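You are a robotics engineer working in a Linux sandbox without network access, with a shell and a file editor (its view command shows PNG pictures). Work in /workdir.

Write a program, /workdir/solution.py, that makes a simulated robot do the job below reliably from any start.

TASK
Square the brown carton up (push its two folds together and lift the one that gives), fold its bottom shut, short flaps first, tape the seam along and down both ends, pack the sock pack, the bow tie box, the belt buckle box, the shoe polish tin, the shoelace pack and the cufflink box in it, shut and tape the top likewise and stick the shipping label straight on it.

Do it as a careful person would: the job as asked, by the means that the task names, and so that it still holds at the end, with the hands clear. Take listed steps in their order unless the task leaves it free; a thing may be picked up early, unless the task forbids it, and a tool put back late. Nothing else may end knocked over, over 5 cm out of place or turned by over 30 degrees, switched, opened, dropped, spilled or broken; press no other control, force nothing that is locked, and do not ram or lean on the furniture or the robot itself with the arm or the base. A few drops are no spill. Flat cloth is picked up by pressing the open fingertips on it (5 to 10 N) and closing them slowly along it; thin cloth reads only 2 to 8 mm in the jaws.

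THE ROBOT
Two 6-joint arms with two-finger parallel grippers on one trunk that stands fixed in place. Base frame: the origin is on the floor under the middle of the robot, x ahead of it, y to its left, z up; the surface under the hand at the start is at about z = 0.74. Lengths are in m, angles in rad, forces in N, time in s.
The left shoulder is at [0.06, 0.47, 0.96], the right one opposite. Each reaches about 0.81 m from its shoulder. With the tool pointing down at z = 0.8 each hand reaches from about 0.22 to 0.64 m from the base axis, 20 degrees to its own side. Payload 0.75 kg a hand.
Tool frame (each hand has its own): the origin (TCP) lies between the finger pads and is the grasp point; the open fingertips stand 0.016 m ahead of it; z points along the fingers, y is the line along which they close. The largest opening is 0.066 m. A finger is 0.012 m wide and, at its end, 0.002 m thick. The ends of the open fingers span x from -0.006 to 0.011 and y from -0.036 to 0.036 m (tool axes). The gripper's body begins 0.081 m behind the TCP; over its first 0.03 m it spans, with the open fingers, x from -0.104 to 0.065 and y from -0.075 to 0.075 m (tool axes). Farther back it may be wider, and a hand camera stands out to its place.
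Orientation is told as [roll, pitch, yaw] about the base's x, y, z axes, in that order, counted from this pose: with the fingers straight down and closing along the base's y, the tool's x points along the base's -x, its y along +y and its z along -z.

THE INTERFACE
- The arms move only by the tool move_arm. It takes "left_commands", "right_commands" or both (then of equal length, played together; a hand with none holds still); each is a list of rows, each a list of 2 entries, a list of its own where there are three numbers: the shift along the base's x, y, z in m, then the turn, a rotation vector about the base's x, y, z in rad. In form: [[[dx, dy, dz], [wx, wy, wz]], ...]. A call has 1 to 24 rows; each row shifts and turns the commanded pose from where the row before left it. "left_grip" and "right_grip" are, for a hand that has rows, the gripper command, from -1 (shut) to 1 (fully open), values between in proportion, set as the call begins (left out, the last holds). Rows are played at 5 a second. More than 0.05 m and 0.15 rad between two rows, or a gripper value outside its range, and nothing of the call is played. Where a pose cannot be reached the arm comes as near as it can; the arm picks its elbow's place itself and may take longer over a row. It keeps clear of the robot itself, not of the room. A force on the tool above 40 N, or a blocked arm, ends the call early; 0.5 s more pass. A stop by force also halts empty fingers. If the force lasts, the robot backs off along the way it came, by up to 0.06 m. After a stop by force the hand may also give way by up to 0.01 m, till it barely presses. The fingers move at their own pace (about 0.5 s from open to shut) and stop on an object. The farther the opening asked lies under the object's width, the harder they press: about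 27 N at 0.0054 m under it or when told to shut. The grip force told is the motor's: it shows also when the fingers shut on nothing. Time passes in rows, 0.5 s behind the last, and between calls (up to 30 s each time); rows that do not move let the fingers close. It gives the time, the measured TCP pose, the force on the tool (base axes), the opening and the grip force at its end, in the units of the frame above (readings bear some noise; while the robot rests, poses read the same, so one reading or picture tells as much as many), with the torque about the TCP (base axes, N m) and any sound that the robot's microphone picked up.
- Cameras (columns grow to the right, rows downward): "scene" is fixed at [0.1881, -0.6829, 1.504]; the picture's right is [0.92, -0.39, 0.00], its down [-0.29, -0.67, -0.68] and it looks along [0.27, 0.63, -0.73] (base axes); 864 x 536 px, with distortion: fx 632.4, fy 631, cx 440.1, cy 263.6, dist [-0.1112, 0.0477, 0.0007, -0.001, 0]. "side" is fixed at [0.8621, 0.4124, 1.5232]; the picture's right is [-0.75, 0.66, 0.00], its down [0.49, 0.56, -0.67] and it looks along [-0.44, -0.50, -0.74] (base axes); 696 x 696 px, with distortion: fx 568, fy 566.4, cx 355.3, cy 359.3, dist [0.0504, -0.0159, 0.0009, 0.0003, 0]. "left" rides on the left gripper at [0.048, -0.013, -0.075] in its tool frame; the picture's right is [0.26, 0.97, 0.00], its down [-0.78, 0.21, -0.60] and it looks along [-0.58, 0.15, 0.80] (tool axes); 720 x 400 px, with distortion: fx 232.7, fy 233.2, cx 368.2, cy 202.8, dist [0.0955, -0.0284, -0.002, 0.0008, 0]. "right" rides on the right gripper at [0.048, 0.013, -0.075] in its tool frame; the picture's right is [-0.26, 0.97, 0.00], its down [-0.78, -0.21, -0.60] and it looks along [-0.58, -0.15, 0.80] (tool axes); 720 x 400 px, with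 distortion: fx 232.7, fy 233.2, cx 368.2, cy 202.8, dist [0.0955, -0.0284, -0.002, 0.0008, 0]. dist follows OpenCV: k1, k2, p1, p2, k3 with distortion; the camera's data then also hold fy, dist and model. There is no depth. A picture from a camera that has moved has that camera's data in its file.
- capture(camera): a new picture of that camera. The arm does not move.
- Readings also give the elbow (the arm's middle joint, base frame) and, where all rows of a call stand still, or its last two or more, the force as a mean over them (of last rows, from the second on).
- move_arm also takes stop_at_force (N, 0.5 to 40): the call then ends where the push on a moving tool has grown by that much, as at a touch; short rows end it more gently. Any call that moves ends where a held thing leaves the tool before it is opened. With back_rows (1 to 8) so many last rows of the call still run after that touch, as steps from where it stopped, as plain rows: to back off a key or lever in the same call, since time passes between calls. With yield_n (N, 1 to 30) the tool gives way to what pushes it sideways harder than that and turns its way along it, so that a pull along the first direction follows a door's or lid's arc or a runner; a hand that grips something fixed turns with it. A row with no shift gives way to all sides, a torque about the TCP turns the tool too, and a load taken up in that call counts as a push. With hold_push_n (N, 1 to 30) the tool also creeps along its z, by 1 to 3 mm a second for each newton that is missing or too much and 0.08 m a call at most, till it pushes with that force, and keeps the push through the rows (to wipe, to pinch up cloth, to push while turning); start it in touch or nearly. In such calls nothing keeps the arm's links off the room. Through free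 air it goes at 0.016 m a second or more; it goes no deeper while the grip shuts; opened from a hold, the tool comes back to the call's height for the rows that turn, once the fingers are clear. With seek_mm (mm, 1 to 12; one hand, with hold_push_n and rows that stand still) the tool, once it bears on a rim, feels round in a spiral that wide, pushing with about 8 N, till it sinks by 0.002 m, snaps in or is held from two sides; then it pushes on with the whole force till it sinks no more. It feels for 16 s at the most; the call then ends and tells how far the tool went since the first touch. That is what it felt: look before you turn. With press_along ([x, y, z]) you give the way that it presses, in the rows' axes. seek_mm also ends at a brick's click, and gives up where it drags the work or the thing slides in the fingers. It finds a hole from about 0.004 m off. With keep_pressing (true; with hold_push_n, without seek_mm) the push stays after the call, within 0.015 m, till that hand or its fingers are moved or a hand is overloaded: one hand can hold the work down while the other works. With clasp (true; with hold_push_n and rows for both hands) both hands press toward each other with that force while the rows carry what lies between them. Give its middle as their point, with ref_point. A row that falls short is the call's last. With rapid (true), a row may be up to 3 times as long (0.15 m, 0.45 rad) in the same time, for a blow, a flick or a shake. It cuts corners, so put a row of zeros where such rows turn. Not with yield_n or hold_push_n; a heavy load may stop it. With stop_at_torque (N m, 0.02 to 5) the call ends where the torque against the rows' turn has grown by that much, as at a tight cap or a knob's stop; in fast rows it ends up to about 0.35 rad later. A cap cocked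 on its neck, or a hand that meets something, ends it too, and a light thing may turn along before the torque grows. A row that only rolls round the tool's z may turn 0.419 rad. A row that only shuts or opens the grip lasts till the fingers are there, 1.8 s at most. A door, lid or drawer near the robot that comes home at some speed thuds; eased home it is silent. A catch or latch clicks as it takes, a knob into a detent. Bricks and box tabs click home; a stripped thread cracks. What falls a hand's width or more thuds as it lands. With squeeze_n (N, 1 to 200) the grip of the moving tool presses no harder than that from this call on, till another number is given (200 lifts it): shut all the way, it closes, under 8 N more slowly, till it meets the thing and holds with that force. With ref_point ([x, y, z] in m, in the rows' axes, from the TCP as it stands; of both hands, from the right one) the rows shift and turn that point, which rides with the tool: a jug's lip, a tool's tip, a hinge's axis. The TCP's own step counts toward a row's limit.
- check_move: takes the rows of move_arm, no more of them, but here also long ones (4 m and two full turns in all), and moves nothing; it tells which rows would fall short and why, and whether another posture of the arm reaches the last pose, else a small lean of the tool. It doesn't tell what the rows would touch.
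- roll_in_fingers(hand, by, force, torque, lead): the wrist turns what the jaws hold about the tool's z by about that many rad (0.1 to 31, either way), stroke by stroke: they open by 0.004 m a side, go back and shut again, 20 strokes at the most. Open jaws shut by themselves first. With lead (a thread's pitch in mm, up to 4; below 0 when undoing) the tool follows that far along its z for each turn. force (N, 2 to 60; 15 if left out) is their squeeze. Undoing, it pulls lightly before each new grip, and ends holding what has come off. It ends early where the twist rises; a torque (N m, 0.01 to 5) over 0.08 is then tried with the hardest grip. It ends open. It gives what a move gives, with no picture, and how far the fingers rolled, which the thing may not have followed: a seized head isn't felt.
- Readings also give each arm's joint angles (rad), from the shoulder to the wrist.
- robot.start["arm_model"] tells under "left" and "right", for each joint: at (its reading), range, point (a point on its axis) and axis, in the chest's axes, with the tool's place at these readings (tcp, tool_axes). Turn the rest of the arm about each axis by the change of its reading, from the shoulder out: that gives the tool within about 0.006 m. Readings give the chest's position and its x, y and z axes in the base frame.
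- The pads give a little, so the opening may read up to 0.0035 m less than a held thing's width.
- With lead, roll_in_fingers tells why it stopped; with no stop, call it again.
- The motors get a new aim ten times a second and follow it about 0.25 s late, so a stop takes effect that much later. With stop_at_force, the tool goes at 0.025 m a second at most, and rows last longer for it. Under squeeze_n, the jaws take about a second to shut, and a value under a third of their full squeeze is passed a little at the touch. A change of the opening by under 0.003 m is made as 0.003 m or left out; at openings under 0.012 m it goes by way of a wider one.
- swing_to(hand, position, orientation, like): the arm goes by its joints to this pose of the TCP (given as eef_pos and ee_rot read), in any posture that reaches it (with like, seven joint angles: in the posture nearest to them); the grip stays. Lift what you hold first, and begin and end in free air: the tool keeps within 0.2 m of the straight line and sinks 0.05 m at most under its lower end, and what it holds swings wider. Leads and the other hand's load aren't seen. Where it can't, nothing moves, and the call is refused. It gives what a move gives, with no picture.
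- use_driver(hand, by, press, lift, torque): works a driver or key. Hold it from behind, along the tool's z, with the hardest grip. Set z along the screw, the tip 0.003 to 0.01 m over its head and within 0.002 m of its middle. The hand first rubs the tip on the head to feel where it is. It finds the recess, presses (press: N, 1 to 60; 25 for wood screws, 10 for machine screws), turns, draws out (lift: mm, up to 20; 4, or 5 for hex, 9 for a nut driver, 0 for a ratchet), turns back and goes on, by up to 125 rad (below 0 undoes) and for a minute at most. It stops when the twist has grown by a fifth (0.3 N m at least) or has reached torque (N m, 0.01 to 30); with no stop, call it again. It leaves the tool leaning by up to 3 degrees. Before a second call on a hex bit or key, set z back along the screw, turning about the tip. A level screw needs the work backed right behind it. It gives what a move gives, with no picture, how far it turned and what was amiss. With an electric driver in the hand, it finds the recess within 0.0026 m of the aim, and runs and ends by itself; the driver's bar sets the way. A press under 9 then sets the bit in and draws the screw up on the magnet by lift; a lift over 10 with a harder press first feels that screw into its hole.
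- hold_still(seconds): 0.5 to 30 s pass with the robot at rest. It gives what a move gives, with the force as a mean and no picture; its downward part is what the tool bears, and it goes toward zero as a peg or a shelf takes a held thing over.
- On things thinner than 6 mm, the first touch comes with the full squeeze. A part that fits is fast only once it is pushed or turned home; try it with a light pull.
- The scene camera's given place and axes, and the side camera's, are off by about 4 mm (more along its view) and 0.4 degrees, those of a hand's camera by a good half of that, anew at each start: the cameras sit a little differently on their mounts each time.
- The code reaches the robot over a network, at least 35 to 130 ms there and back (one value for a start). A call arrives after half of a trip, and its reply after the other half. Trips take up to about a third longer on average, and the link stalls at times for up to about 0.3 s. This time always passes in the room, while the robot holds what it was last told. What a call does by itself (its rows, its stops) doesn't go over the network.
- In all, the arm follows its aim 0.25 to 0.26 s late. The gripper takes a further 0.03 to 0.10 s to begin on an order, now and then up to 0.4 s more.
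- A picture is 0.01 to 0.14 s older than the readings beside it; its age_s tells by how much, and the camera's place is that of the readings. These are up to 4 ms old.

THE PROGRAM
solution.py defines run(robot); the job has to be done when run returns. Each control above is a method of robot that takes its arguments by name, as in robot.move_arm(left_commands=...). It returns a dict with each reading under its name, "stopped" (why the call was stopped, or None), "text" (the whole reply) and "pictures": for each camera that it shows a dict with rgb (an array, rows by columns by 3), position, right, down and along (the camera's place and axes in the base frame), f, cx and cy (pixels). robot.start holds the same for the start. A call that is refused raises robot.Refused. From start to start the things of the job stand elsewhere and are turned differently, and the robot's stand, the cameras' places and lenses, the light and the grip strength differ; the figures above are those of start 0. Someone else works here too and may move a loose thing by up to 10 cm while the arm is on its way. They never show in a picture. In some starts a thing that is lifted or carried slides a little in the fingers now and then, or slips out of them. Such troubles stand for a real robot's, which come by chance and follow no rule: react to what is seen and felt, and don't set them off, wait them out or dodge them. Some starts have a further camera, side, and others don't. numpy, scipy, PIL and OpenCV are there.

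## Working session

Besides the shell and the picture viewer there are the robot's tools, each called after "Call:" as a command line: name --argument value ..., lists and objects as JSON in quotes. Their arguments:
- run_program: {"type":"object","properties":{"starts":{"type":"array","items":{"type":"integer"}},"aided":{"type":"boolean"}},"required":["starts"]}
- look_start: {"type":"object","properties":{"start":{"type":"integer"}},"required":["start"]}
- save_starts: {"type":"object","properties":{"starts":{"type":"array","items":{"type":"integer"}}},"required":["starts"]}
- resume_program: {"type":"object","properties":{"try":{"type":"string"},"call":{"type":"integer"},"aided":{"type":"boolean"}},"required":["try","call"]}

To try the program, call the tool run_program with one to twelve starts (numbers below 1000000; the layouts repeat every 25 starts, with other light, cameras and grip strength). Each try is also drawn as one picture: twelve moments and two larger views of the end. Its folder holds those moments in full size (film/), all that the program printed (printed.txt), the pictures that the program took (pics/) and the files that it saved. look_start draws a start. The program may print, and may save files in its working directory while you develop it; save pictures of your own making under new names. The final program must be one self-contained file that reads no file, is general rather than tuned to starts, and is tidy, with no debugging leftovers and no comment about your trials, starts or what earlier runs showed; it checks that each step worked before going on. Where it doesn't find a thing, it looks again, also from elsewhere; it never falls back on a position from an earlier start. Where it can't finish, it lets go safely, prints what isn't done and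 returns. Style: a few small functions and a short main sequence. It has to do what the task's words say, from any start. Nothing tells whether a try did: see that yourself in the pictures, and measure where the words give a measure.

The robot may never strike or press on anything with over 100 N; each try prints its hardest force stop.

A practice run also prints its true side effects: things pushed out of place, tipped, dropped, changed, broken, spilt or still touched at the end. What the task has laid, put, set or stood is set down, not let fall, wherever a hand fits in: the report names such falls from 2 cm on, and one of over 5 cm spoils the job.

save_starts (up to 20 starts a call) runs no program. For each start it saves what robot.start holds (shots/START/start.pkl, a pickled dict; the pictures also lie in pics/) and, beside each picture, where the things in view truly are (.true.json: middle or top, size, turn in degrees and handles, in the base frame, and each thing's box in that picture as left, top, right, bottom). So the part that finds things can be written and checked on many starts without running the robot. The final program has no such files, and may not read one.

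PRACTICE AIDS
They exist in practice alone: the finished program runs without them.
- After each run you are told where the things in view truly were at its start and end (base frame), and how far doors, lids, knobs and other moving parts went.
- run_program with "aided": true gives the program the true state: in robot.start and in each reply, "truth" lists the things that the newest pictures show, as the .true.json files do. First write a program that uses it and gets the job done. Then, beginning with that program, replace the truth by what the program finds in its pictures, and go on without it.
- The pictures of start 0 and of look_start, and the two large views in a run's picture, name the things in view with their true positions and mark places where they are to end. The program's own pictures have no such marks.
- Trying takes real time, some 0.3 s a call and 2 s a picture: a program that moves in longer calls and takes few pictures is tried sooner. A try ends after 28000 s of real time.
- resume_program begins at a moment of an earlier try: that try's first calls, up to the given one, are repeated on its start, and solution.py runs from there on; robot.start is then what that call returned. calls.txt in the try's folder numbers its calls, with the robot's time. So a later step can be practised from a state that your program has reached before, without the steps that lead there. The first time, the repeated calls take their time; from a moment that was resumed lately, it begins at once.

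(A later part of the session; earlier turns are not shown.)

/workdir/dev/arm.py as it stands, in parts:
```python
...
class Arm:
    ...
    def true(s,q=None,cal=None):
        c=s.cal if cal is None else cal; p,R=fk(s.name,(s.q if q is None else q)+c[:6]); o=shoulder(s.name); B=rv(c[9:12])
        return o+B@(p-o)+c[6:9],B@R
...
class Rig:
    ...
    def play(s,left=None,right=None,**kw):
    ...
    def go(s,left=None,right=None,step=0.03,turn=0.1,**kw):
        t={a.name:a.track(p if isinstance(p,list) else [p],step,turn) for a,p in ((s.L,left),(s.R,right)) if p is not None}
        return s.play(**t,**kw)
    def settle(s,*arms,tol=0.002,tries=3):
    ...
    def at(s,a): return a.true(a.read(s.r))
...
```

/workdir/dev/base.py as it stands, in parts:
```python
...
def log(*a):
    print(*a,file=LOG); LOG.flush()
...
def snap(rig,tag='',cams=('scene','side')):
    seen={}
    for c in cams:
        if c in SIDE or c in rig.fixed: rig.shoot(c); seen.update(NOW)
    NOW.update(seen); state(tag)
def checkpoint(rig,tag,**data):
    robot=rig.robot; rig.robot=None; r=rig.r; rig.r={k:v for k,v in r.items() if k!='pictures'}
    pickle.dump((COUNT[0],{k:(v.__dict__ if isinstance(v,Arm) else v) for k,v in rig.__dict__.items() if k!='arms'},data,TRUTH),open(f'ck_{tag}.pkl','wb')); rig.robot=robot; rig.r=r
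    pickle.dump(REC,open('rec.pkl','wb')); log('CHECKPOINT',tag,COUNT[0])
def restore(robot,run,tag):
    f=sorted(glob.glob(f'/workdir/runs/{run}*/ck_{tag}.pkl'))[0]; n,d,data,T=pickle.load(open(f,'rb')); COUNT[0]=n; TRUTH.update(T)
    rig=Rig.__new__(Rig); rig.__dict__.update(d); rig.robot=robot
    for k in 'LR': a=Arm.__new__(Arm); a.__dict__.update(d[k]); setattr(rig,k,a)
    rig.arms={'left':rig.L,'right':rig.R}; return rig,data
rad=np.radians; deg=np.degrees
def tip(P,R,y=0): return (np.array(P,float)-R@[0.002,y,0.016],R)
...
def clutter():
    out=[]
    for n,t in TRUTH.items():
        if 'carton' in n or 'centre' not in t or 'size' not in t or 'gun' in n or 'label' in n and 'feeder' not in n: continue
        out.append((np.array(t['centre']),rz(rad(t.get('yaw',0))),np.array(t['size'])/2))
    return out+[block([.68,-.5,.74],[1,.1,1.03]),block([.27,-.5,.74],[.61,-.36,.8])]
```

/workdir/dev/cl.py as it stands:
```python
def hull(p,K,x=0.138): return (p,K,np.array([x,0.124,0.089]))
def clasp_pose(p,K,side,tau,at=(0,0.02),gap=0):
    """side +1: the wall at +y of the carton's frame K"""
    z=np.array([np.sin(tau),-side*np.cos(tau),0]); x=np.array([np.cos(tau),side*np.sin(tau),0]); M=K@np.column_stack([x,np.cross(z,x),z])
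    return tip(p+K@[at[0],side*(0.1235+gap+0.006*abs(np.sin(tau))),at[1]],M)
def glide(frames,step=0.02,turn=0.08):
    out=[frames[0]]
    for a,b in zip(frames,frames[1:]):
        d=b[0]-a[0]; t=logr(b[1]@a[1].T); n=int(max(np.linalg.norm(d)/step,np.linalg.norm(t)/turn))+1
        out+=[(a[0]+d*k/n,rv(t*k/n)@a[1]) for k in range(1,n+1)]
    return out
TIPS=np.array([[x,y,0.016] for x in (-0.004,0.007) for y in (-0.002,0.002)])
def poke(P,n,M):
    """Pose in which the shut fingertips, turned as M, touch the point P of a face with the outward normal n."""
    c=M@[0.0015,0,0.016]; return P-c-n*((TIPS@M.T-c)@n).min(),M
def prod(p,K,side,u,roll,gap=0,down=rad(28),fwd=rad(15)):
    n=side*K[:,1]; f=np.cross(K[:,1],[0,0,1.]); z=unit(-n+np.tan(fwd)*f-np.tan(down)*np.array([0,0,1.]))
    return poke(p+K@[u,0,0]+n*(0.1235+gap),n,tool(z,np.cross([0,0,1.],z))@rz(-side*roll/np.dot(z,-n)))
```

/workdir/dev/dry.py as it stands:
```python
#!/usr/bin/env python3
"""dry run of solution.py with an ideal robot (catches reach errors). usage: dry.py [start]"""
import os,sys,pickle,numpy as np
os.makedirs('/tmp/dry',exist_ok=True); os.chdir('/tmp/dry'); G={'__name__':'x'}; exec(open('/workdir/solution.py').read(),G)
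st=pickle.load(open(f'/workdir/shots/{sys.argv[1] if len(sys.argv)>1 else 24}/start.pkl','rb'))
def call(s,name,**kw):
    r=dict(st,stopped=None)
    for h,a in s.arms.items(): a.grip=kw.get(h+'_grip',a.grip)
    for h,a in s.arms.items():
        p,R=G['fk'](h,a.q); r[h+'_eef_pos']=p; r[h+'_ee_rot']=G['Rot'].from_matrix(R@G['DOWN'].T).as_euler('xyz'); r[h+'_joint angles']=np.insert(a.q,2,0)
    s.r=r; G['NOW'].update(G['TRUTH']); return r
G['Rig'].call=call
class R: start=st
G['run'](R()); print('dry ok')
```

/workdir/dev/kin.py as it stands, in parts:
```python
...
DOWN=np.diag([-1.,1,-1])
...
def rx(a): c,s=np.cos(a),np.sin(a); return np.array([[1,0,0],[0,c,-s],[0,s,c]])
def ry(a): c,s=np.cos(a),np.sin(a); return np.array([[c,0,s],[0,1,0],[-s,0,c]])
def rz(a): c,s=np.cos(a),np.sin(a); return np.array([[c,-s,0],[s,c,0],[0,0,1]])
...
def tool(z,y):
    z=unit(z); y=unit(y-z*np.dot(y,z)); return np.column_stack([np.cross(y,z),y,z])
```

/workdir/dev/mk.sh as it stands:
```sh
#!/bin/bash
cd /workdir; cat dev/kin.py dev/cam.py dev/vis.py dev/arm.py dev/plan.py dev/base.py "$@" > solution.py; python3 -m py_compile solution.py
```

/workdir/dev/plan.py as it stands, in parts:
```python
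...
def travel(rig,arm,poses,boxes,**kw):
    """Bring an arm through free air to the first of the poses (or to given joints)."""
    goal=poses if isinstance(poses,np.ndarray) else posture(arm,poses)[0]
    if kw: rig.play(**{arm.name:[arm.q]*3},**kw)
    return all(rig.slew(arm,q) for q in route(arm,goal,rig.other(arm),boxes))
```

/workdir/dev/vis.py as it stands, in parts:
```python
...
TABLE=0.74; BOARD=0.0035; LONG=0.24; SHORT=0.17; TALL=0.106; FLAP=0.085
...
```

```bash
cd /workdir; W=170 dev/lg | head -14; W=100 dev/lg '##|!!'
```

```text
72 r at [ 0.429 -0.167 0.979] err [-2 -1 1] rot [ 2 9 11] F [2.3,3.0,-1.7] w 0.0 q [0.67 0.37 1.33 0.06 1.35 0.63]
73 r at [ 0.61 -0.298 0.971] err [-1 -1 -1] rot [-7 -3 2] F [9.9,4.6,-2.4] w 0.0 q [ 0.41 0.32 1.69 -0.86 0.35 0.49]
74 r at [ 0.576 -0.294 0.943] err [-1 -1 0] rot [-4 -3 0] F [9.4,3.5,-3.7] w 0.0 q [ 0.23 0.29 1.93 -1.46 -0.34 0.33]
75 r at [ 0.537 -0.289 0.923] err [-1 1 0] rot [-2 -6 6] F [8.0,2.5,-4.8] w 0.0 q [ 0.18 0.28 2. -1.64 -0.54 0.29]
76 r at [ 0.433 -0.217 0.838] err [0 0 0] rot [ 8 -3 -1] F [0.8,0.1,1.8] w 0.0 q [ 0.27 0.5 2.15 -1.43 -0.93 0.54]
77 l at [0.345 0.503 1.07 ] err [-4 2 -2] rot [ 4 -10 1] F [0.6,0.2,-1.0] w 0.0 q [-0.11 -0.37 1.92 -0. 1.39 -0.01]
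78 l at [0.541 0.397 0.972] err [-2 -2 1] rot [-9 -7 -8] F [2.5,-0.1,4.4] w 0.0 q [ 0.2 0.09 1.99 -0.54 0.32 0.26]
79 l at [0.511 0.207 0.89 ] err [-5 -4 4] rot [-10 1 -15] F [2.3,0.0,4.2] w 0.0 q [ 0.41 0.37 2.03 -0.92 -0.34 0.47]
80 l at [0.415 0.119 0.841] err [-6 -2 4] rot [-13 1 -5] F [1.6,-1.3,3.8] w 0.0 q [ 0.52 0.53 2.07 -1.08 -0.73 0.54]
81 l at [0.418 0.097 0.843] err [-3 -2 6] rot [-15 1 -5] F [-6.4,5.3,4.5] w 0.0 q [ 0.57 0.55 2.01 -1.06 -0.69 0.56]
81 r at [ 0.434 -0.196 0.838] err [2 0 1] rot [10 -2 -2] F [-5.5,-2.4,3.1] w 0.0 q [ 0.32 0.51 2.12 -1.39 -0.91 0.56]
82 l at [0.421 0.1 0.836] err [ 0 1 -1] rot [-3 -1 -4] F [-7.0,3.8,3.9] w 0.0 q [ 0.56 0.57 2. -1.07 -0.69 0.55]
82 r at [ 0.43 -0.196 0.836] err [-2 0 -2] rot [-1 5 -1] F [7.2,1.9,-5.7] w 0.0 q [ 0.33 0.51 2.13 -1.39 -0.9 0.56]
83 r at [ 0.432 -0.195 0.838] err [0 0 1] rot [-4 -2 3] F [1.6,-1.3,-5.1] w 0.0 q [ 0.33 0.51 2.12 -1.4 -0.89 0.57]
 ## 86 (28,15,10,-1) ([0.423,-0.073,0.773],-85.0,15) inside [0.378,-0.099,0.857] | wall 123.3 123.3 
 ## 88 3s ([0.423,-0.073,0.773],-85.0,15) inside [0.378,-0.099,0.857] | wall 123.4 123.4 | bot . -0 
 ## 97 (28,15,20,-1) ([0.419,-0.076,0.788],-84.0,23) inside [0.375,-0.114,0.868] | wall 135 135 | bo
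 ## 99 3s ([0.419,-0.075,0.787],-84.0,23) inside [0.375,-0.113,0.868] | wall 135 135 | bot . -0 . 0 
 ## 107 (28,0,10,-1) ([0.432,-0.076,0.775],-86.0,16) inside [0.387,-0.104,0.859] | wall 126.7 126.7 
 ## 109 3s ([0.432,-0.076,0.775],-86.0,16) inside [0.387,-0.104,0.859] | wall 126.7 126.7 | bot . -0
 ## 118 (10,0,10,-1) ([0.438,-0.037,0.753],-86.0,1) inside None | wall 83.2 83.2 | bot . -0 0 0 | to
 ## 120 3s ([0.438,-0.037,0.753],-86.0,1) inside None | wall 83.2 83.2 | bot . -0 0 0 | top . 0 . 0 
 ## 127 (28,0,10,-0.8) ([0.433,-0.013,0.77],-89.0,14) inside None | wall 53.9 53.9 | bot . -0 0 0 | 
 ## 129 3s ([0.433,-0.013,0.77],-89.0,14) inside None | wall 53.8 53.8 | bot . -0 0 0 | top . 0 . 0 
 ## 138 (10,20,10,-1) ([0.438,-0.034,0.746],-89.0,0) inside None | wall 82.6 82.6 | bot . -0 0 0 | t
 ## 140 3s ([0.438,-0.034,0.746],-89.0,0) inside None | wall 82.6 82.6 | bot . -0 0 0 | top . 0 . 0 
```

```bash
cd /workdir; cat > dev/e12.py <<'E'
def run(robot):
    rig,d=restore(robot,'006','cal'); L,R=rig.L,rig.R; Z=np.array([0,0,1.]); obs=clutter()
    Lp=lambda z:tip([0.43,0.04,z],rx(-0.4)@DOWN)
    travel(rig,L,[Lp(0.8),Lp(0.75)],obs,left_grip=-1); rig.go(left=Lp(0.752),step=0.015); L.push=np.array([0,0,-25.]); rig.go(left=[Lp(0.748)]*3)
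    first=True
    for name,M,grip in (('vert',DOWN,-1),('ty+',ry(0.45)@DOWN,-1),('ty-',ry(-0.45)@DOWN,-1),('tx',rx(0.3)@DOWN,-1),('open',DOWN,1),('open ty-',ry(-0.45)@DOWN,1)):
        M=rz(0.6)@M; P=lambda s,h:poke(np.array([0.42,-0.22,0.7535+h])+rz(0.6)@[0,s,0],Z,M)
        if first: travel(rig,R,[P(0,0.03),P(0,0)],obs,right_grip=grip)
        first=False; rig.go(right=P(0,0.012),right_grip=grip); out=[]
        for N in (0,14):
            h=0.012*(N==0); R.push=-N*Z; rig.go(right=P(0,h),step=0.004); F=[]
            for s in (0.025,-0.025,0.025):
                rig.go(right=P(s,h),step=0.008); F.append(np.append(rz(-0.6)@rig.r['right_force'],1000*(rz(-0.6)@(rig.at(R)[0]-R.true()[0]))[1]))
            out.append(np.round([F[2][1]-F[1][1],(F[2][2]+F[1][2])/2,F[2][3]-F[1][3]],1))
        R.push=0*Z; rig.go(right=P(0,0.015)); log('MU',name,*out)
    snap(rig)
E
dev/mk.sh dev/cl.py dev/e12.py; python3 dev/dry.py 2>&1 | tail -3
```

```text
dry ok
```

Call:
resume_program --try "006_start24" --call 34 --aided true

```text
start 24: the program ran to its end; ended at 166 s after 68 calls; force stops 1, the hardest at 40 N; side effects: none; picture: runs/032_start24/film.png
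truly, at the start (base frame, m): brown carton middle [0.43, -0.035, 0.742], turned -90.0 degrees; sock pack middle [0.289, 0.184, 0.759], turned 62.0 degrees; brown carton inside top [0.383, -0.035, 0.828], turned -90.0 degrees; bow tie box middle [0.507, 0.162, 0.753], turned 92.0 degrees; belt buckle box middle [0.39, 0.277, 0.752], turned -87.0 degrees; shoe polish tin middle [0.467, 0.264, 0.751], turned 97.0 degrees; shoelace pack middle [0.601, 0.116, 0.75], turned -1.0 degrees; cufflink box middle [0.305, 0.275, 0.755], turned -95.0 degrees; shipping label middle [0.59, 0.225, 0.815], turned -90.0 degrees; small sail middle [0.355, 0.381, 0.779], turned -90.0 degrees; small sail middle [0.355, 0.436, 0.779], turned -90.0 degrees; topmast middle [0.49, 0.355, 0.783], turned -70.0 degrees; brown carton front bottom flap middle [0.334, -0.035, 0.742], turned to 0.0 degrees (shut 90.0, open 0.0); brown carton back bottom flap middle [0.334, -0.205, 0.752], turned to 0.0 degrees (shut 90.0, open 0.0); brown carton left bottom flap middle [0.338, 0.0, 0.749], turned to 0.0 degrees (shut 90.0, open 0.0); brown carton back wall middle [0.43, -0.205, 0.752], turned to 178.0 degrees (shut 90.0, open 0.0)
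truly, at the end (base frame, m): sock pack middle [0.289, 0.184, 0.759], turned 62.0 degrees; brown carton inside top [0.422, -0.071, 0.829], turned -88.0 degrees; bow tie box middle [0.507, 0.162, 0.753], turned 92.0 degrees; belt buckle box middle [0.39, 0.277, 0.752], turned -87.0 degrees; shoe polish tin middle [0.467, 0.264, 0.751], turned 97.0 degrees; shoelace pack middle [0.601, 0.116, 0.75], turned -1.0 degrees; cufflink box middle [0.305, 0.275, 0.755], turned -95.0 degrees; shipping label middle [0.59, 0.225, 0.815], turned -90.0 degrees; brown carton back bottom flap middle [0.377, -0.242, 0.751], turned to 0.4 degrees (shut 90.0, open 0.0); brown carton back wall middle [0.474, -0.24, 0.752], turned to 178.0 degrees (shut 90.0, open 0.0); brown carton right bottom flap middle [0.382, -0.277, 0.745], turned to -0.1 degrees (shut 90.0, open 0.0); brown carton left wall middle [0.468, -0.035, 0.749], turned to 2.0 degrees (shut 90.0, open 0.0); brown carton right wall middle [0.475, -0.275, 0.745], turned to 2.0 degrees (shut 90.0, open 0.0); brown carton left bottom flap middle [0.375, -0.037, 0.749], turned to 0.0 degrees (shut 90.0, open 0.0); brown carton front bottom flap middle [0.373, -0.072, 0.742], turned to 0.1 degrees (shut 90.0, open 0.0); brown carton left top flap middle [0.56, -0.032, 0.749], turned to 0.0 degrees (shut 90.0, open 0.0)
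truly, parts that move: brown carton front bottom flap turns from 90 (shut) to 0 (open) degrees: 0 at the start, 0 to 0.1 on the way, 0.1 at the end; brown carton back bottom flap turns from 90 (shut) to 0 (open) degrees: 0 at the start, 0 to 0.5 on the way, 0.4 at the end; brown carton left bottom flap turns from 90 (shut) to 0 (open) degrees: 0 at the start, 0 to 0 on the way, 0 at the end; brown carton back wall turns from 90 (shut) to 0 (open) degrees: 178 at the start, 178 to 178 on the way, 178 at the end; brown carton left wall turns from 90 (shut) to 0 (open) degrees: 2 at the start, 2 to 2 on the way, 2 at the end; brown carton left top flap turns from 90 (shut) to 0 (open) degrees: 0 at the start, 0 to 0 on the way, 0 at the end; brown carton front top flap turns from 90 (shut) to 0 (open) degrees: 0 at the start, 0 to 0.1 on the way, 0.1 at the end; brown carton right wall turns from 90 (shut) to 0 (open) degrees: 2 at the start, 2 to 2 on the way, 2 at the end
```

```bash
cd /workdir; W=100 dev/lg 'MU|##|!!'
```

```text
 !! ['stopped in row 3 (left hand): the force on the tool passed its limit at 40 N (the readings are
MU vert [-2.7 -0.2 1.5] [-17. 17.4 -45.6]
MU ty+ [-1.6 -0.3 0.2] [-14.6 12.2 -43.1]
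MU ty- [-4.3 -0.8 1.6] [-16.3 17.8 -44.6]
MU tx [-4.9 -1.4 0.1] [-18.7 13.8 -46.3]
MU open [-1.1 -0.8 1. ] [-15.3 17.7 -39.3]
MU open ty- [-2.3 -1.7 -1.3] [-14.6 15.2 -32.6]
 ## 102 None inside [0.422,-0.071,0.829] | wall 2 2 | bot 0.1 0 0.4 -0.1 | top . 0 . . | gun None
```

```bash
cd /workdir
cat > dev/e13.py <<'E'
def run(robot):
    rig,d=restore(robot,'027','tube'); L,R=rig.L,rig.R; p=np.array([0.428,-0.047,0.8285]); K=rz(rad(2)); obs=clutter()+[hull(p,K)]
    goal=np.array([0.40,-0.09,0.878]); way=[]
    for f in np.linspace(0,1,19):
        a=f*np.pi/2; c=p+(goal-p)*f; c[2]=TABLE+0.0885*np.cos(a)+0.138*np.sin(a)+0.012*min(f*10,(1-f)*10,1); way.append((c,rz(rad(2)*(1-f))@ry(a),rad(20)*np.sin(a)**2*min(1,(1-f)*9)))
    def H(w,back=0,yaw=rad(35),flip=1):
        c,K,e=w; F=K@ry(e); M=F@tool([np.cos(yaw),np.sin(yaw),0],np.array([0,0,flip*1.]))
        return c+K@[-0.053,0,0.0868]+F@[-0.05,-0.01,0]-M[:,2]*back,M
    travel(rig,R,[H(way[0],0.1)]+[H(w) for w in way],obs,right_grip=-0.2)
    rig.go(right=H(way[0]),step=0.015); rig.settle(R); rig.play(right=[R.q]*4,right_grip=-1); snap(rig,'pinch')
    for part in (way[1:5],way[5:11],way[11:17],way[17:]):
        rig.go(right=[H(w) for w in part],step=0.015); snap(rig,'way')
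    rig.play(right=[R.q]*4,right_grip=0); rig.go(right=H(way[-1],0.1)); snap(rig,'free'); checkpoint(rig,'stand')
E
dev/mk.sh dev/cl.py dev/e13.py; python3 dev/dry.py 2>&1 | tail -3; grep ' at ' /tmp/dry/log.txt | head -3
```

```text
  File "<string>", line 164, in follow
  File "<string>", line 160, in solve
x.Unreachable: right [ 0.4035 -0.0775  1.0492] [ 0.8767  0.0699  1.7617  3.0781 -0.4448 -0.9318]
```

```bash
cd /workdir; ls; ls dev
```

```text
__pycache__
dev
pics
runs
shots
solution.py
start0
v
a1.py
a2.py
a3.py
a4.py
a5.py
a6.py
a7.py
a8.py
arm.py
base.py
cam.py
cl.py
dry.py
e1.py
e10.py
e11.py
e12.py
e13.py
e2.py
e3.py
e4.py
e5.py
e6.py
e7.py
e8.py
e9.py
gun.py
kin.py
lg
mk.sh
mont.py
plan.py
t.py
vis.py
```

```bash
cd /workdir; cat dev/kin.py dev/cam.py dev/arm.py
```

```text
import numpy as np
from scipy.spatial.transform import Rotation as Rot
DOWN=np.diag([-1.,1,-1])
SIDE={'left':-1,'right':1}
LO=np.array([-3.054,-1.815,0.035,-3.054,-1.833,-3.054]); HI=np.array([3.054,1.222,3.107,3.054,2.199,3.054])
UPPER=np.array([0.05955,0,0.3]); FORE=0.3; WRIST=0.1997
FLANGE=np.array([[0,0,1.],[0,1,0],[-1,0,0]])
def rx(a): c,s=np.cos(a),np.sin(a); return np.array([[1,0,0],[0,c,-s],[0,s,c]])
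def ry(a): c,s=np.cos(a),np.sin(a); return np.array([[c,0,s],[0,1,0],[-s,0,c]])
def rz(a): c,s=np.cos(a),np.sin(a); return np.array([[c,-s,0],[s,c,0],[0,0,1]])
def rv(w): return Rot.from_rotvec(w).as_matrix()
def logr(R): return Rot.from_matrix(R).as_rotvec()
def unit(v): v=np.asarray(v,float); return v/np.linalg.norm(v)
def shoulder(h): return np.array([0.06,-0.47*SIDE[h],0.96])
def chain(h,q):
    s=SIDE[h]; p0=shoulder(h)
    A=rz(s*q[0]); B=A@ry(q[1]); e=p0+B@UPPER
    C=B@ry(q[2]-np.pi/2); w=e+C[:,0]*FORE
    D=C@rx(s*q[3]); E=D@ry(q[4]); F=E@rx(s*q[5])
    pts=[p0,p0,e,w,w,w]; ax=[s*A[:,2],A[:,1],B[:,1],s*C[:,0],D[:,1],s*E[:,0]]
    return w+F[:,0]*WRIST, F@FLANGE, np.array(pts), np.array(ax)
def fk(h,q): return chain(h,q)[:2]
def ik(h,p,R,near):
    s=SIDE[h]; w=p-R[:,2]*WRIST-shoulder(h)
    yaw=np.arctan2(w[1],w[0]); r=np.hypot(w[0],w[1]); d=np.hypot(r,w[2]); L=np.linalg.norm(UPPER)
    if d>L+FORE-1e-4: return None
    a=np.arccos((L*L+d*d-FORE**2)/(2*L*d)); b=np.arccos((L*L+FORE**2-d*d)/(2*L*FORE))
    off=np.arctan2(UPPER[0],UPPER[2])
    q1=np.pi/2-np.arctan2(w[2],r)-a-off; q2=np.pi-b+off
    M=(rz(yaw)@ry(q1+q2-np.pi/2)).T@R@FLANGE.T
    best=None
    for g in (1,-1):
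        q4=g*np.arccos(np.clip(M[0,0],-1,1)); q3=np.arctan2(g*M[1,0],-g*M[2,0]); q5=np.arctan2(g*M[0,1],g*M[0,2])
        q=np.array([s*yaw,q1,q2,s*q3,q4,s*q5])
        if best is None or np.abs(q-near).sum()<np.abs(best-near).sum(): best=q
    return best
def joints(r,h): return np.delete(np.array(r[h+'_joint angles']),2)
def pose(r,h): return np.array(r[h+'_eef_pos']), Rot.from_euler('xyz',r[h+'_ee_rot']).as_matrix()@DOWN
def tool(z,y):
    z=unit(z); y=unit(y-z*np.dot(y,z)); return np.column_stack([np.cross(y,z),y,z])
import cv2
def Kmat(c): return np.array([[c['f'],0,c['cx']],[0,c.get('fy',c['f']),c['cy']],[0,0,1.]])
def caxes(c):
    U,_,V=np.linalg.svd(np.column_stack([c['right'],c['down'],c['along']])); return U@V
def project(c,P):
    X=(np.atleast_2d(P)-np.array(c['position']))@caxes(c)
    x,y=X[:,0]/X[:,2],X[:,1]/X[:,2]; k1,k2,p1,p2,k3=c.get('dist',[0]*5); r=x*x+y*y; g=1+k1*r+k2*r*r+k3*r**3
    return np.column_stack([c['f']*(x*g+2*p1*x*y+p2*(r+2*x*x))+c['cx'],c.get('fy',c['f'])*(y*g+p1*(r+2*y*y)+2*p2*x*y)+c['cy']])
def rays(c,uv):
    n=cv2.undistortPointsIter(np.array(uv,float).reshape(-1,1,2),Kmat(c),np.array(c.get('dist',[0]*5),float),None,None,(3,30,1e-8)).reshape(-1,2)
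    return np.column_stack([n,np.ones(len(n))])@caxes(c).T
def onplane(c,uv,z):
    d=rays(c,uv); o=np.array(c['position']); return o+d*((z-o[2])/d[:,2:3])
def loadpic(f):
    import json
    c=json.load(open(f[:-4]+'.json')); c['rgb']=cv2.imread(f)[:,:,::-1].copy(); return c
def ortho(c,x0,x1,y0,y1,z,res=0.001):
    xs=np.arange(x1,x0,-res); ys=np.arange(y1,y0,-res); X,Y=np.meshgrid(xs,ys,indexing='ij')
    uv=project(c,np.column_stack([X.ravel(),Y.ravel(),np.full(X.size,z)])).astype(np.float32).reshape(X.shape+(2,))
    return cv2.remap(c['rgb'],uv[...,0],uv[...,1],cv2.INTER_CUBIC)
FRICTION=np.array([5.,13,10,5,3,7])*1e-3; GIVE=np.array([12.5,6,4,13,7,20])*1e-3
class Unreachable(Exception): pass
class Arm:
    push=np.zeros(3); pushed=np.zeros(3); grip=1; held=np.zeros((0,4))
    def __init__(s,name,r):
        s.name=name; s.q=joints(r,name); s.way=np.zeros(6); s.bias=np.zeros(6); s.cal=np.zeros(18); s.sent=(pose(r,name)[0]+[0,0,0.008],DOWN); s.load=None
    def true(s,q=None,cal=None):
        c=s.cal if cal is None else cal; p,R=fk(s.name,(s.q if q is None else q)+c[:6]); o=shoulder(s.name); B=rv(c[9:12])
        return o+B@(p-o)+c[6:9],B@R
    def solve(s,P,near=None):
        c=s.cal; o=shoulder(s.name); B=rv(c[9:12]).T; q=ik(s.name,o+B@(P[0]-c[6:9]-o),B@P[1],(s.q if near is None else near)+c[:6])
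        if q is None: raise Unreachable(f'{s.name} {P[0]}')
        q=q-c[:6]
        if (q<LO+0.03).any() or (q>HI-0.03).any() or q[2]<0.5: raise Unreachable(f'{s.name} {P[0]} {q}')
        return q
    def follow(s,P,q0):
        try:
            q=s.solve(P,q0)
            if np.abs(q-q0).max()<0.3: return q
        except Unreachable:
            if abs(q0[4])>0.3: raise
        q=q0.copy()
        for _ in range(6):
            p,R=s.true(q); _,_,pts,ax=chain(s.name,q+s.cal[:6]); J=np.vstack([np.cross(ax,p-pts).T*1000,ax.T*60,np.eye(6)*3])
            q=np.clip(q+np.linalg.lstsq(J,np.concatenate([(P[0]-p)*1000,logr(P[1]@R.T)*60,(q0-q)*3]),rcond=None)[0],LO+0.03,HI-0.03)
        p,R=s.true(q)
        if np.linalg.norm(p-P[0])>0.002 or np.linalg.norm(logr(P[1]@R.T))>0.06: raise Unreachable(f'{s.name} {P[0]} {q}')
        return q
    def track(s,poses,step=0.03,turn=0.1,q=None):
        q=s.q if q is None else q; a=s.true(q); out=[]
        for b in poses:
            d=b[0]-a[0]; t=logr(b[1]@a[1].T); n=int(max(np.linalg.norm(d)/step,np.linalg.norm(t)/turn))+1
            for k in range(1,n+1): q=s.follow((a[0]+d*k/n,rv(t*k/n)@a[1]),q); out.append(q)
            a=b
        return out
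    def sweep(s,q,start=None):
        a=s.q if start is None else start; n=int(np.abs(q-a).max()/0.1)+1
        return [a+(q-a)*k/n for k in range(1,n+1)]
    def sag(s,q):
        p,R,pts,ax=chain(s.name,q); tau=lambda P: np.cross(P-pts,[0,0,-1.]).__mul__(ax).sum(1)
        out=tau(p-0.1*R[:,2])*[0,0.055,0.0,0.16,0.12,0]
        if s.load is not None: out+=tau(p+R@s.load[0])*s.load[1]
        return out
    def aim(s,q,part=1):
        d=q-s.q; s.way=np.clip(s.way+d/0.002,-1,1); s.q=q; p,R,pts,ax=chain(s.name,q); F=np.array(s.pushed)*(1-part)+np.array(s.push)*part
        if part==1: s.pushed=s.push
        return fk(s.name,np.clip(q+FRICTION*s.way-s.sag(q)+s.bias+GIVE*(np.cross(ax,p-pts)@F),LO+0.005,HI-0.005))
    def read(s,r): return ik(s.name,*pose(r,s.name),joints(r,s.name))
class Rig:
    def __init__(s,robot):
        s.robot=robot; s.r=robot.start; s.L=Arm('left',s.r); s.R=Arm('right',s.r); s.arms={'left':s.L,'right':s.R}; s.fixed={n:np.zeros(6) for n in ('scene','side') if n in s.r['pictures']}
    def other(s,a): return s.L if a is s.R else s.R
    def call(s,name,**kw):
        for h,a in s.arms.items(): a.grip=kw.get(h+'_grip',a.grip)
        r=getattr(s.robot,name)(**kw)
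        if 'clock' in r: s.r=r
        return r
    def play(s,left=None,right=None,**kw):
        paths={a:list(p) for a,p in ((s.L,left),(s.R,right)) if p is not None}; n=max(len(p) for p in paths.values()); rows={a:[] for a in paths}
        for k in range(n):
            goal={a:a.aim(p[min(k,len(p)-1)],(k+1)/n) for a,p in paths.items()}
            delta={a:(g[0]-a.sent[0],logr(g[1]@a.sent[1].T)) for a,g in goal.items()}
            m=int(max(max(np.linalg.norm(d)/0.049,np.linalg.norm(t)/0.148) for d,t in delta.values()))+1
            for a,(d,t) in delta.items(): rows[a]+=[[(d/m).tolist(),(t/m).tolist()]]*m; a.sent=goal[a]
        for k in range(0,len(rows[a]),24):
            r=s.call('move_arm',**{a.name+'_commands':v[k:k+24] for a,v in rows.items()},**kw)
            if r['stopped'] or 'out of reach' in r['text']:
                for a in paths: a.sent=pose(r,a.name); a.q=a.read(r); a.way[:]=0; a.push=a.pushed=np.zeros(3)
                return False
        return True
    def go(s,left=None,right=None,step=0.03,turn=0.1,**kw):
        t={a.name:a.track(p if isinstance(p,list) else [p],step,turn) for a,p in ((s.L,left),(s.R,right)) if p is not None}
        return s.play(**t,**kw)
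    def settle(s,*arms,tol=0.002,tries=3):
        for _ in range(tries):
            todo={}
            for a in arms:
                q=a.read(s.r); e=a.q-q; (p,R),(p2,R2)=a.true(),a.true(q)
                if np.linalg.norm(p-p2)<tol and np.linalg.norm(logr(R@R2.T))<tol*5: continue
                big=np.abs(e)>0.0015; a.bias+=np.clip(e,-0.03,0.03)*big; a.way=np.where(big,np.where(a.way*e<0,0.7*np.sign(e),a.way),a.way); todo[a.name]=[a.q]
            if not todo: return
            s.play(**todo)
    def swing(s,a,q):
        g=a.aim(q); e=Rot.from_matrix(g[1]@DOWN.T).as_euler('xyz')
        s.call('swing_to',hand=a.name,position=g[0].tolist(),orientation=e.tolist(),like=np.insert(q,2,0).tolist()); a.sent=g
    def slew(s,a,goal):
        """Straight joint move; rows can't pass through the stretched wrist, so the arm swings there."""
        path=a.sweep(goal)
        while path:
            bent=lambda q:abs(q[4])>0.3; n=next((k for k,q in enumerate(path) if not bent(q)),len(path))
            if n and bent(a.q):
                if not s.play(**{a.name:path[:n]}): return False
            else:
                n=min(next((k+1 for k,q in enumerate(path) if bent(q)),len(path)),10); s.swing(a,path[n-1])
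            path=path[n:]
        return True
    def at(s,a): return a.true(a.read(s.r))
    def shoot(s,name):
        c=dict(s.call('capture',camera=name)['pictures'][name],name=name)
        if name in SIDE: c['q']=s.arms[name].read(s.r); c['read']=pose(s.r,name)
        return c
    def camera(s,c,cal=None):
        if c['name'] in SIDE:
            a=s.arms[c['name']]; cal=a.cal if cal is None else cal; p,R=a.true(c['q'],cal); p0,R0=c['read']; o=R0.T@(np.array(c['position'])-p0)+cal[12:15]
            A=R@rv(cal[15:18])@R0.T@caxes(c); return dict(c,position=p+R@o,right=A[:,0],down=A[:,1],along=A[:,2])
        cal=s.fixed[c['name']] if cal is None else cal
        return moved(c,rv(cal[3:]),cal[:3],np.array(c['position']))
    def look(s,name): return s.camera(s.shoot(name))
HAND_CAM={'left':np.array([0.048,-0.013,-0.075]),'right':np.array([0.048,0.013,-0.075])}
def view_pose(h,target,eye,roll):
    """tool pose whose camera, at eye, has target a little above the fingers"""
    look=unit(target-eye); s=unit(np.cross([0,0,1.],(target-shoulder(h))*[1,1,0])); R=tool(look,s)@rz(roll)@ry(0.5)
    return eye-R@HAND_CAM[h],R
PARK={'left':np.array([-0.1,-0.35,1.9,0,1.4,0]),'right':np.array([-0.1,-0.35,1.9,0,1.4,0])}
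ARM_SIGMA=np.array([.015,.015,.015,.05,.05,.04]+[.008]*3+[.008]*3+[.002]*3+[.004]*3); FIXED_SIGMA=np.array([.005]*3+[.006]*3)
def flat_boxes(x): return carton_boxes(np.array([x[0],x[1],TABLE+BOARD]),rz(x[2]),np.radians(2.2))
def calibrate(rig,flat):
    mid=np.array([flat[0],flat[1],TABLE])+rz(flat[2])@[0,-0.085,0]; shots=[]
    for a in (rig.R,rig.L):
        u=unit((mid-shoulder(a.name))*[1,1,0]); v=np.cross([0,0,1.],u); far=np.linalg.norm((mid-shoulder(a.name))[:2])
        for back,side,up,roll in [(0.10,0,0.33,0),(0.12,0.1,0.28,1.3),(0.22,0.12,0.24,0.3),(0.22,-0.12,0.24,-0.3),(0.12,-0.1,0.28,-1.3),(0.0,0,0.27,-2.2),(0.26,0,0.22,0)]:
            for extra in (0,0.04,0.08,0.12,0.16,0.2,0.25,0.3):
                try:
                    eye=mid-u*(back+extra)+v*side+[0,0,up]; eye[0]=min(eye[0],0.52); P=view_pose(a.name,mid,eye,roll); q=a.solve(P,np.array([0,0,1.5,0,1,0]))
                    if q[2]>0.8: break
                except Unreachable: q=None
            if q is None: continue
            rig.play(**{a.name:a.sweep(q)}); shots.append(rig.shoot(a.name))
        rig.play(**{a.name:a.sweep(PARK[a.name])})
    shots+=[rig.shoot(n) for n in rig.fixed]
    part={'left':slice(3,21),'right':slice(21,39),'scene':slice(39,45),'side':slice(45,51)}; sigma=np.concatenate([[.02,.02,.05],ARM_SIGMA,ARM_SIGMA,FIXED_SIGMA,FIXED_SIGMA])
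    x,inl,n,sd=fit(np.concatenate([flat,np.zeros(48)]),sigma,flat_boxes,[(card_map(c),lambda x,c=c:rig.camera(c,x[part[c['name']]])) for c in shots],(35,20,8,4,3))
    for h in SIDE: rig.arms[h].cal=x[part[h]]
    for k in rig.fixed: rig.fixed[k]=x[part[k]]
    log('calib',x[:3],inl,n,'\n',np.round(x[3:21]*1000),'\n',np.round(x[21:39]*1000),'\n',np.round(x[39:]*1000))
    return x[:3]
```

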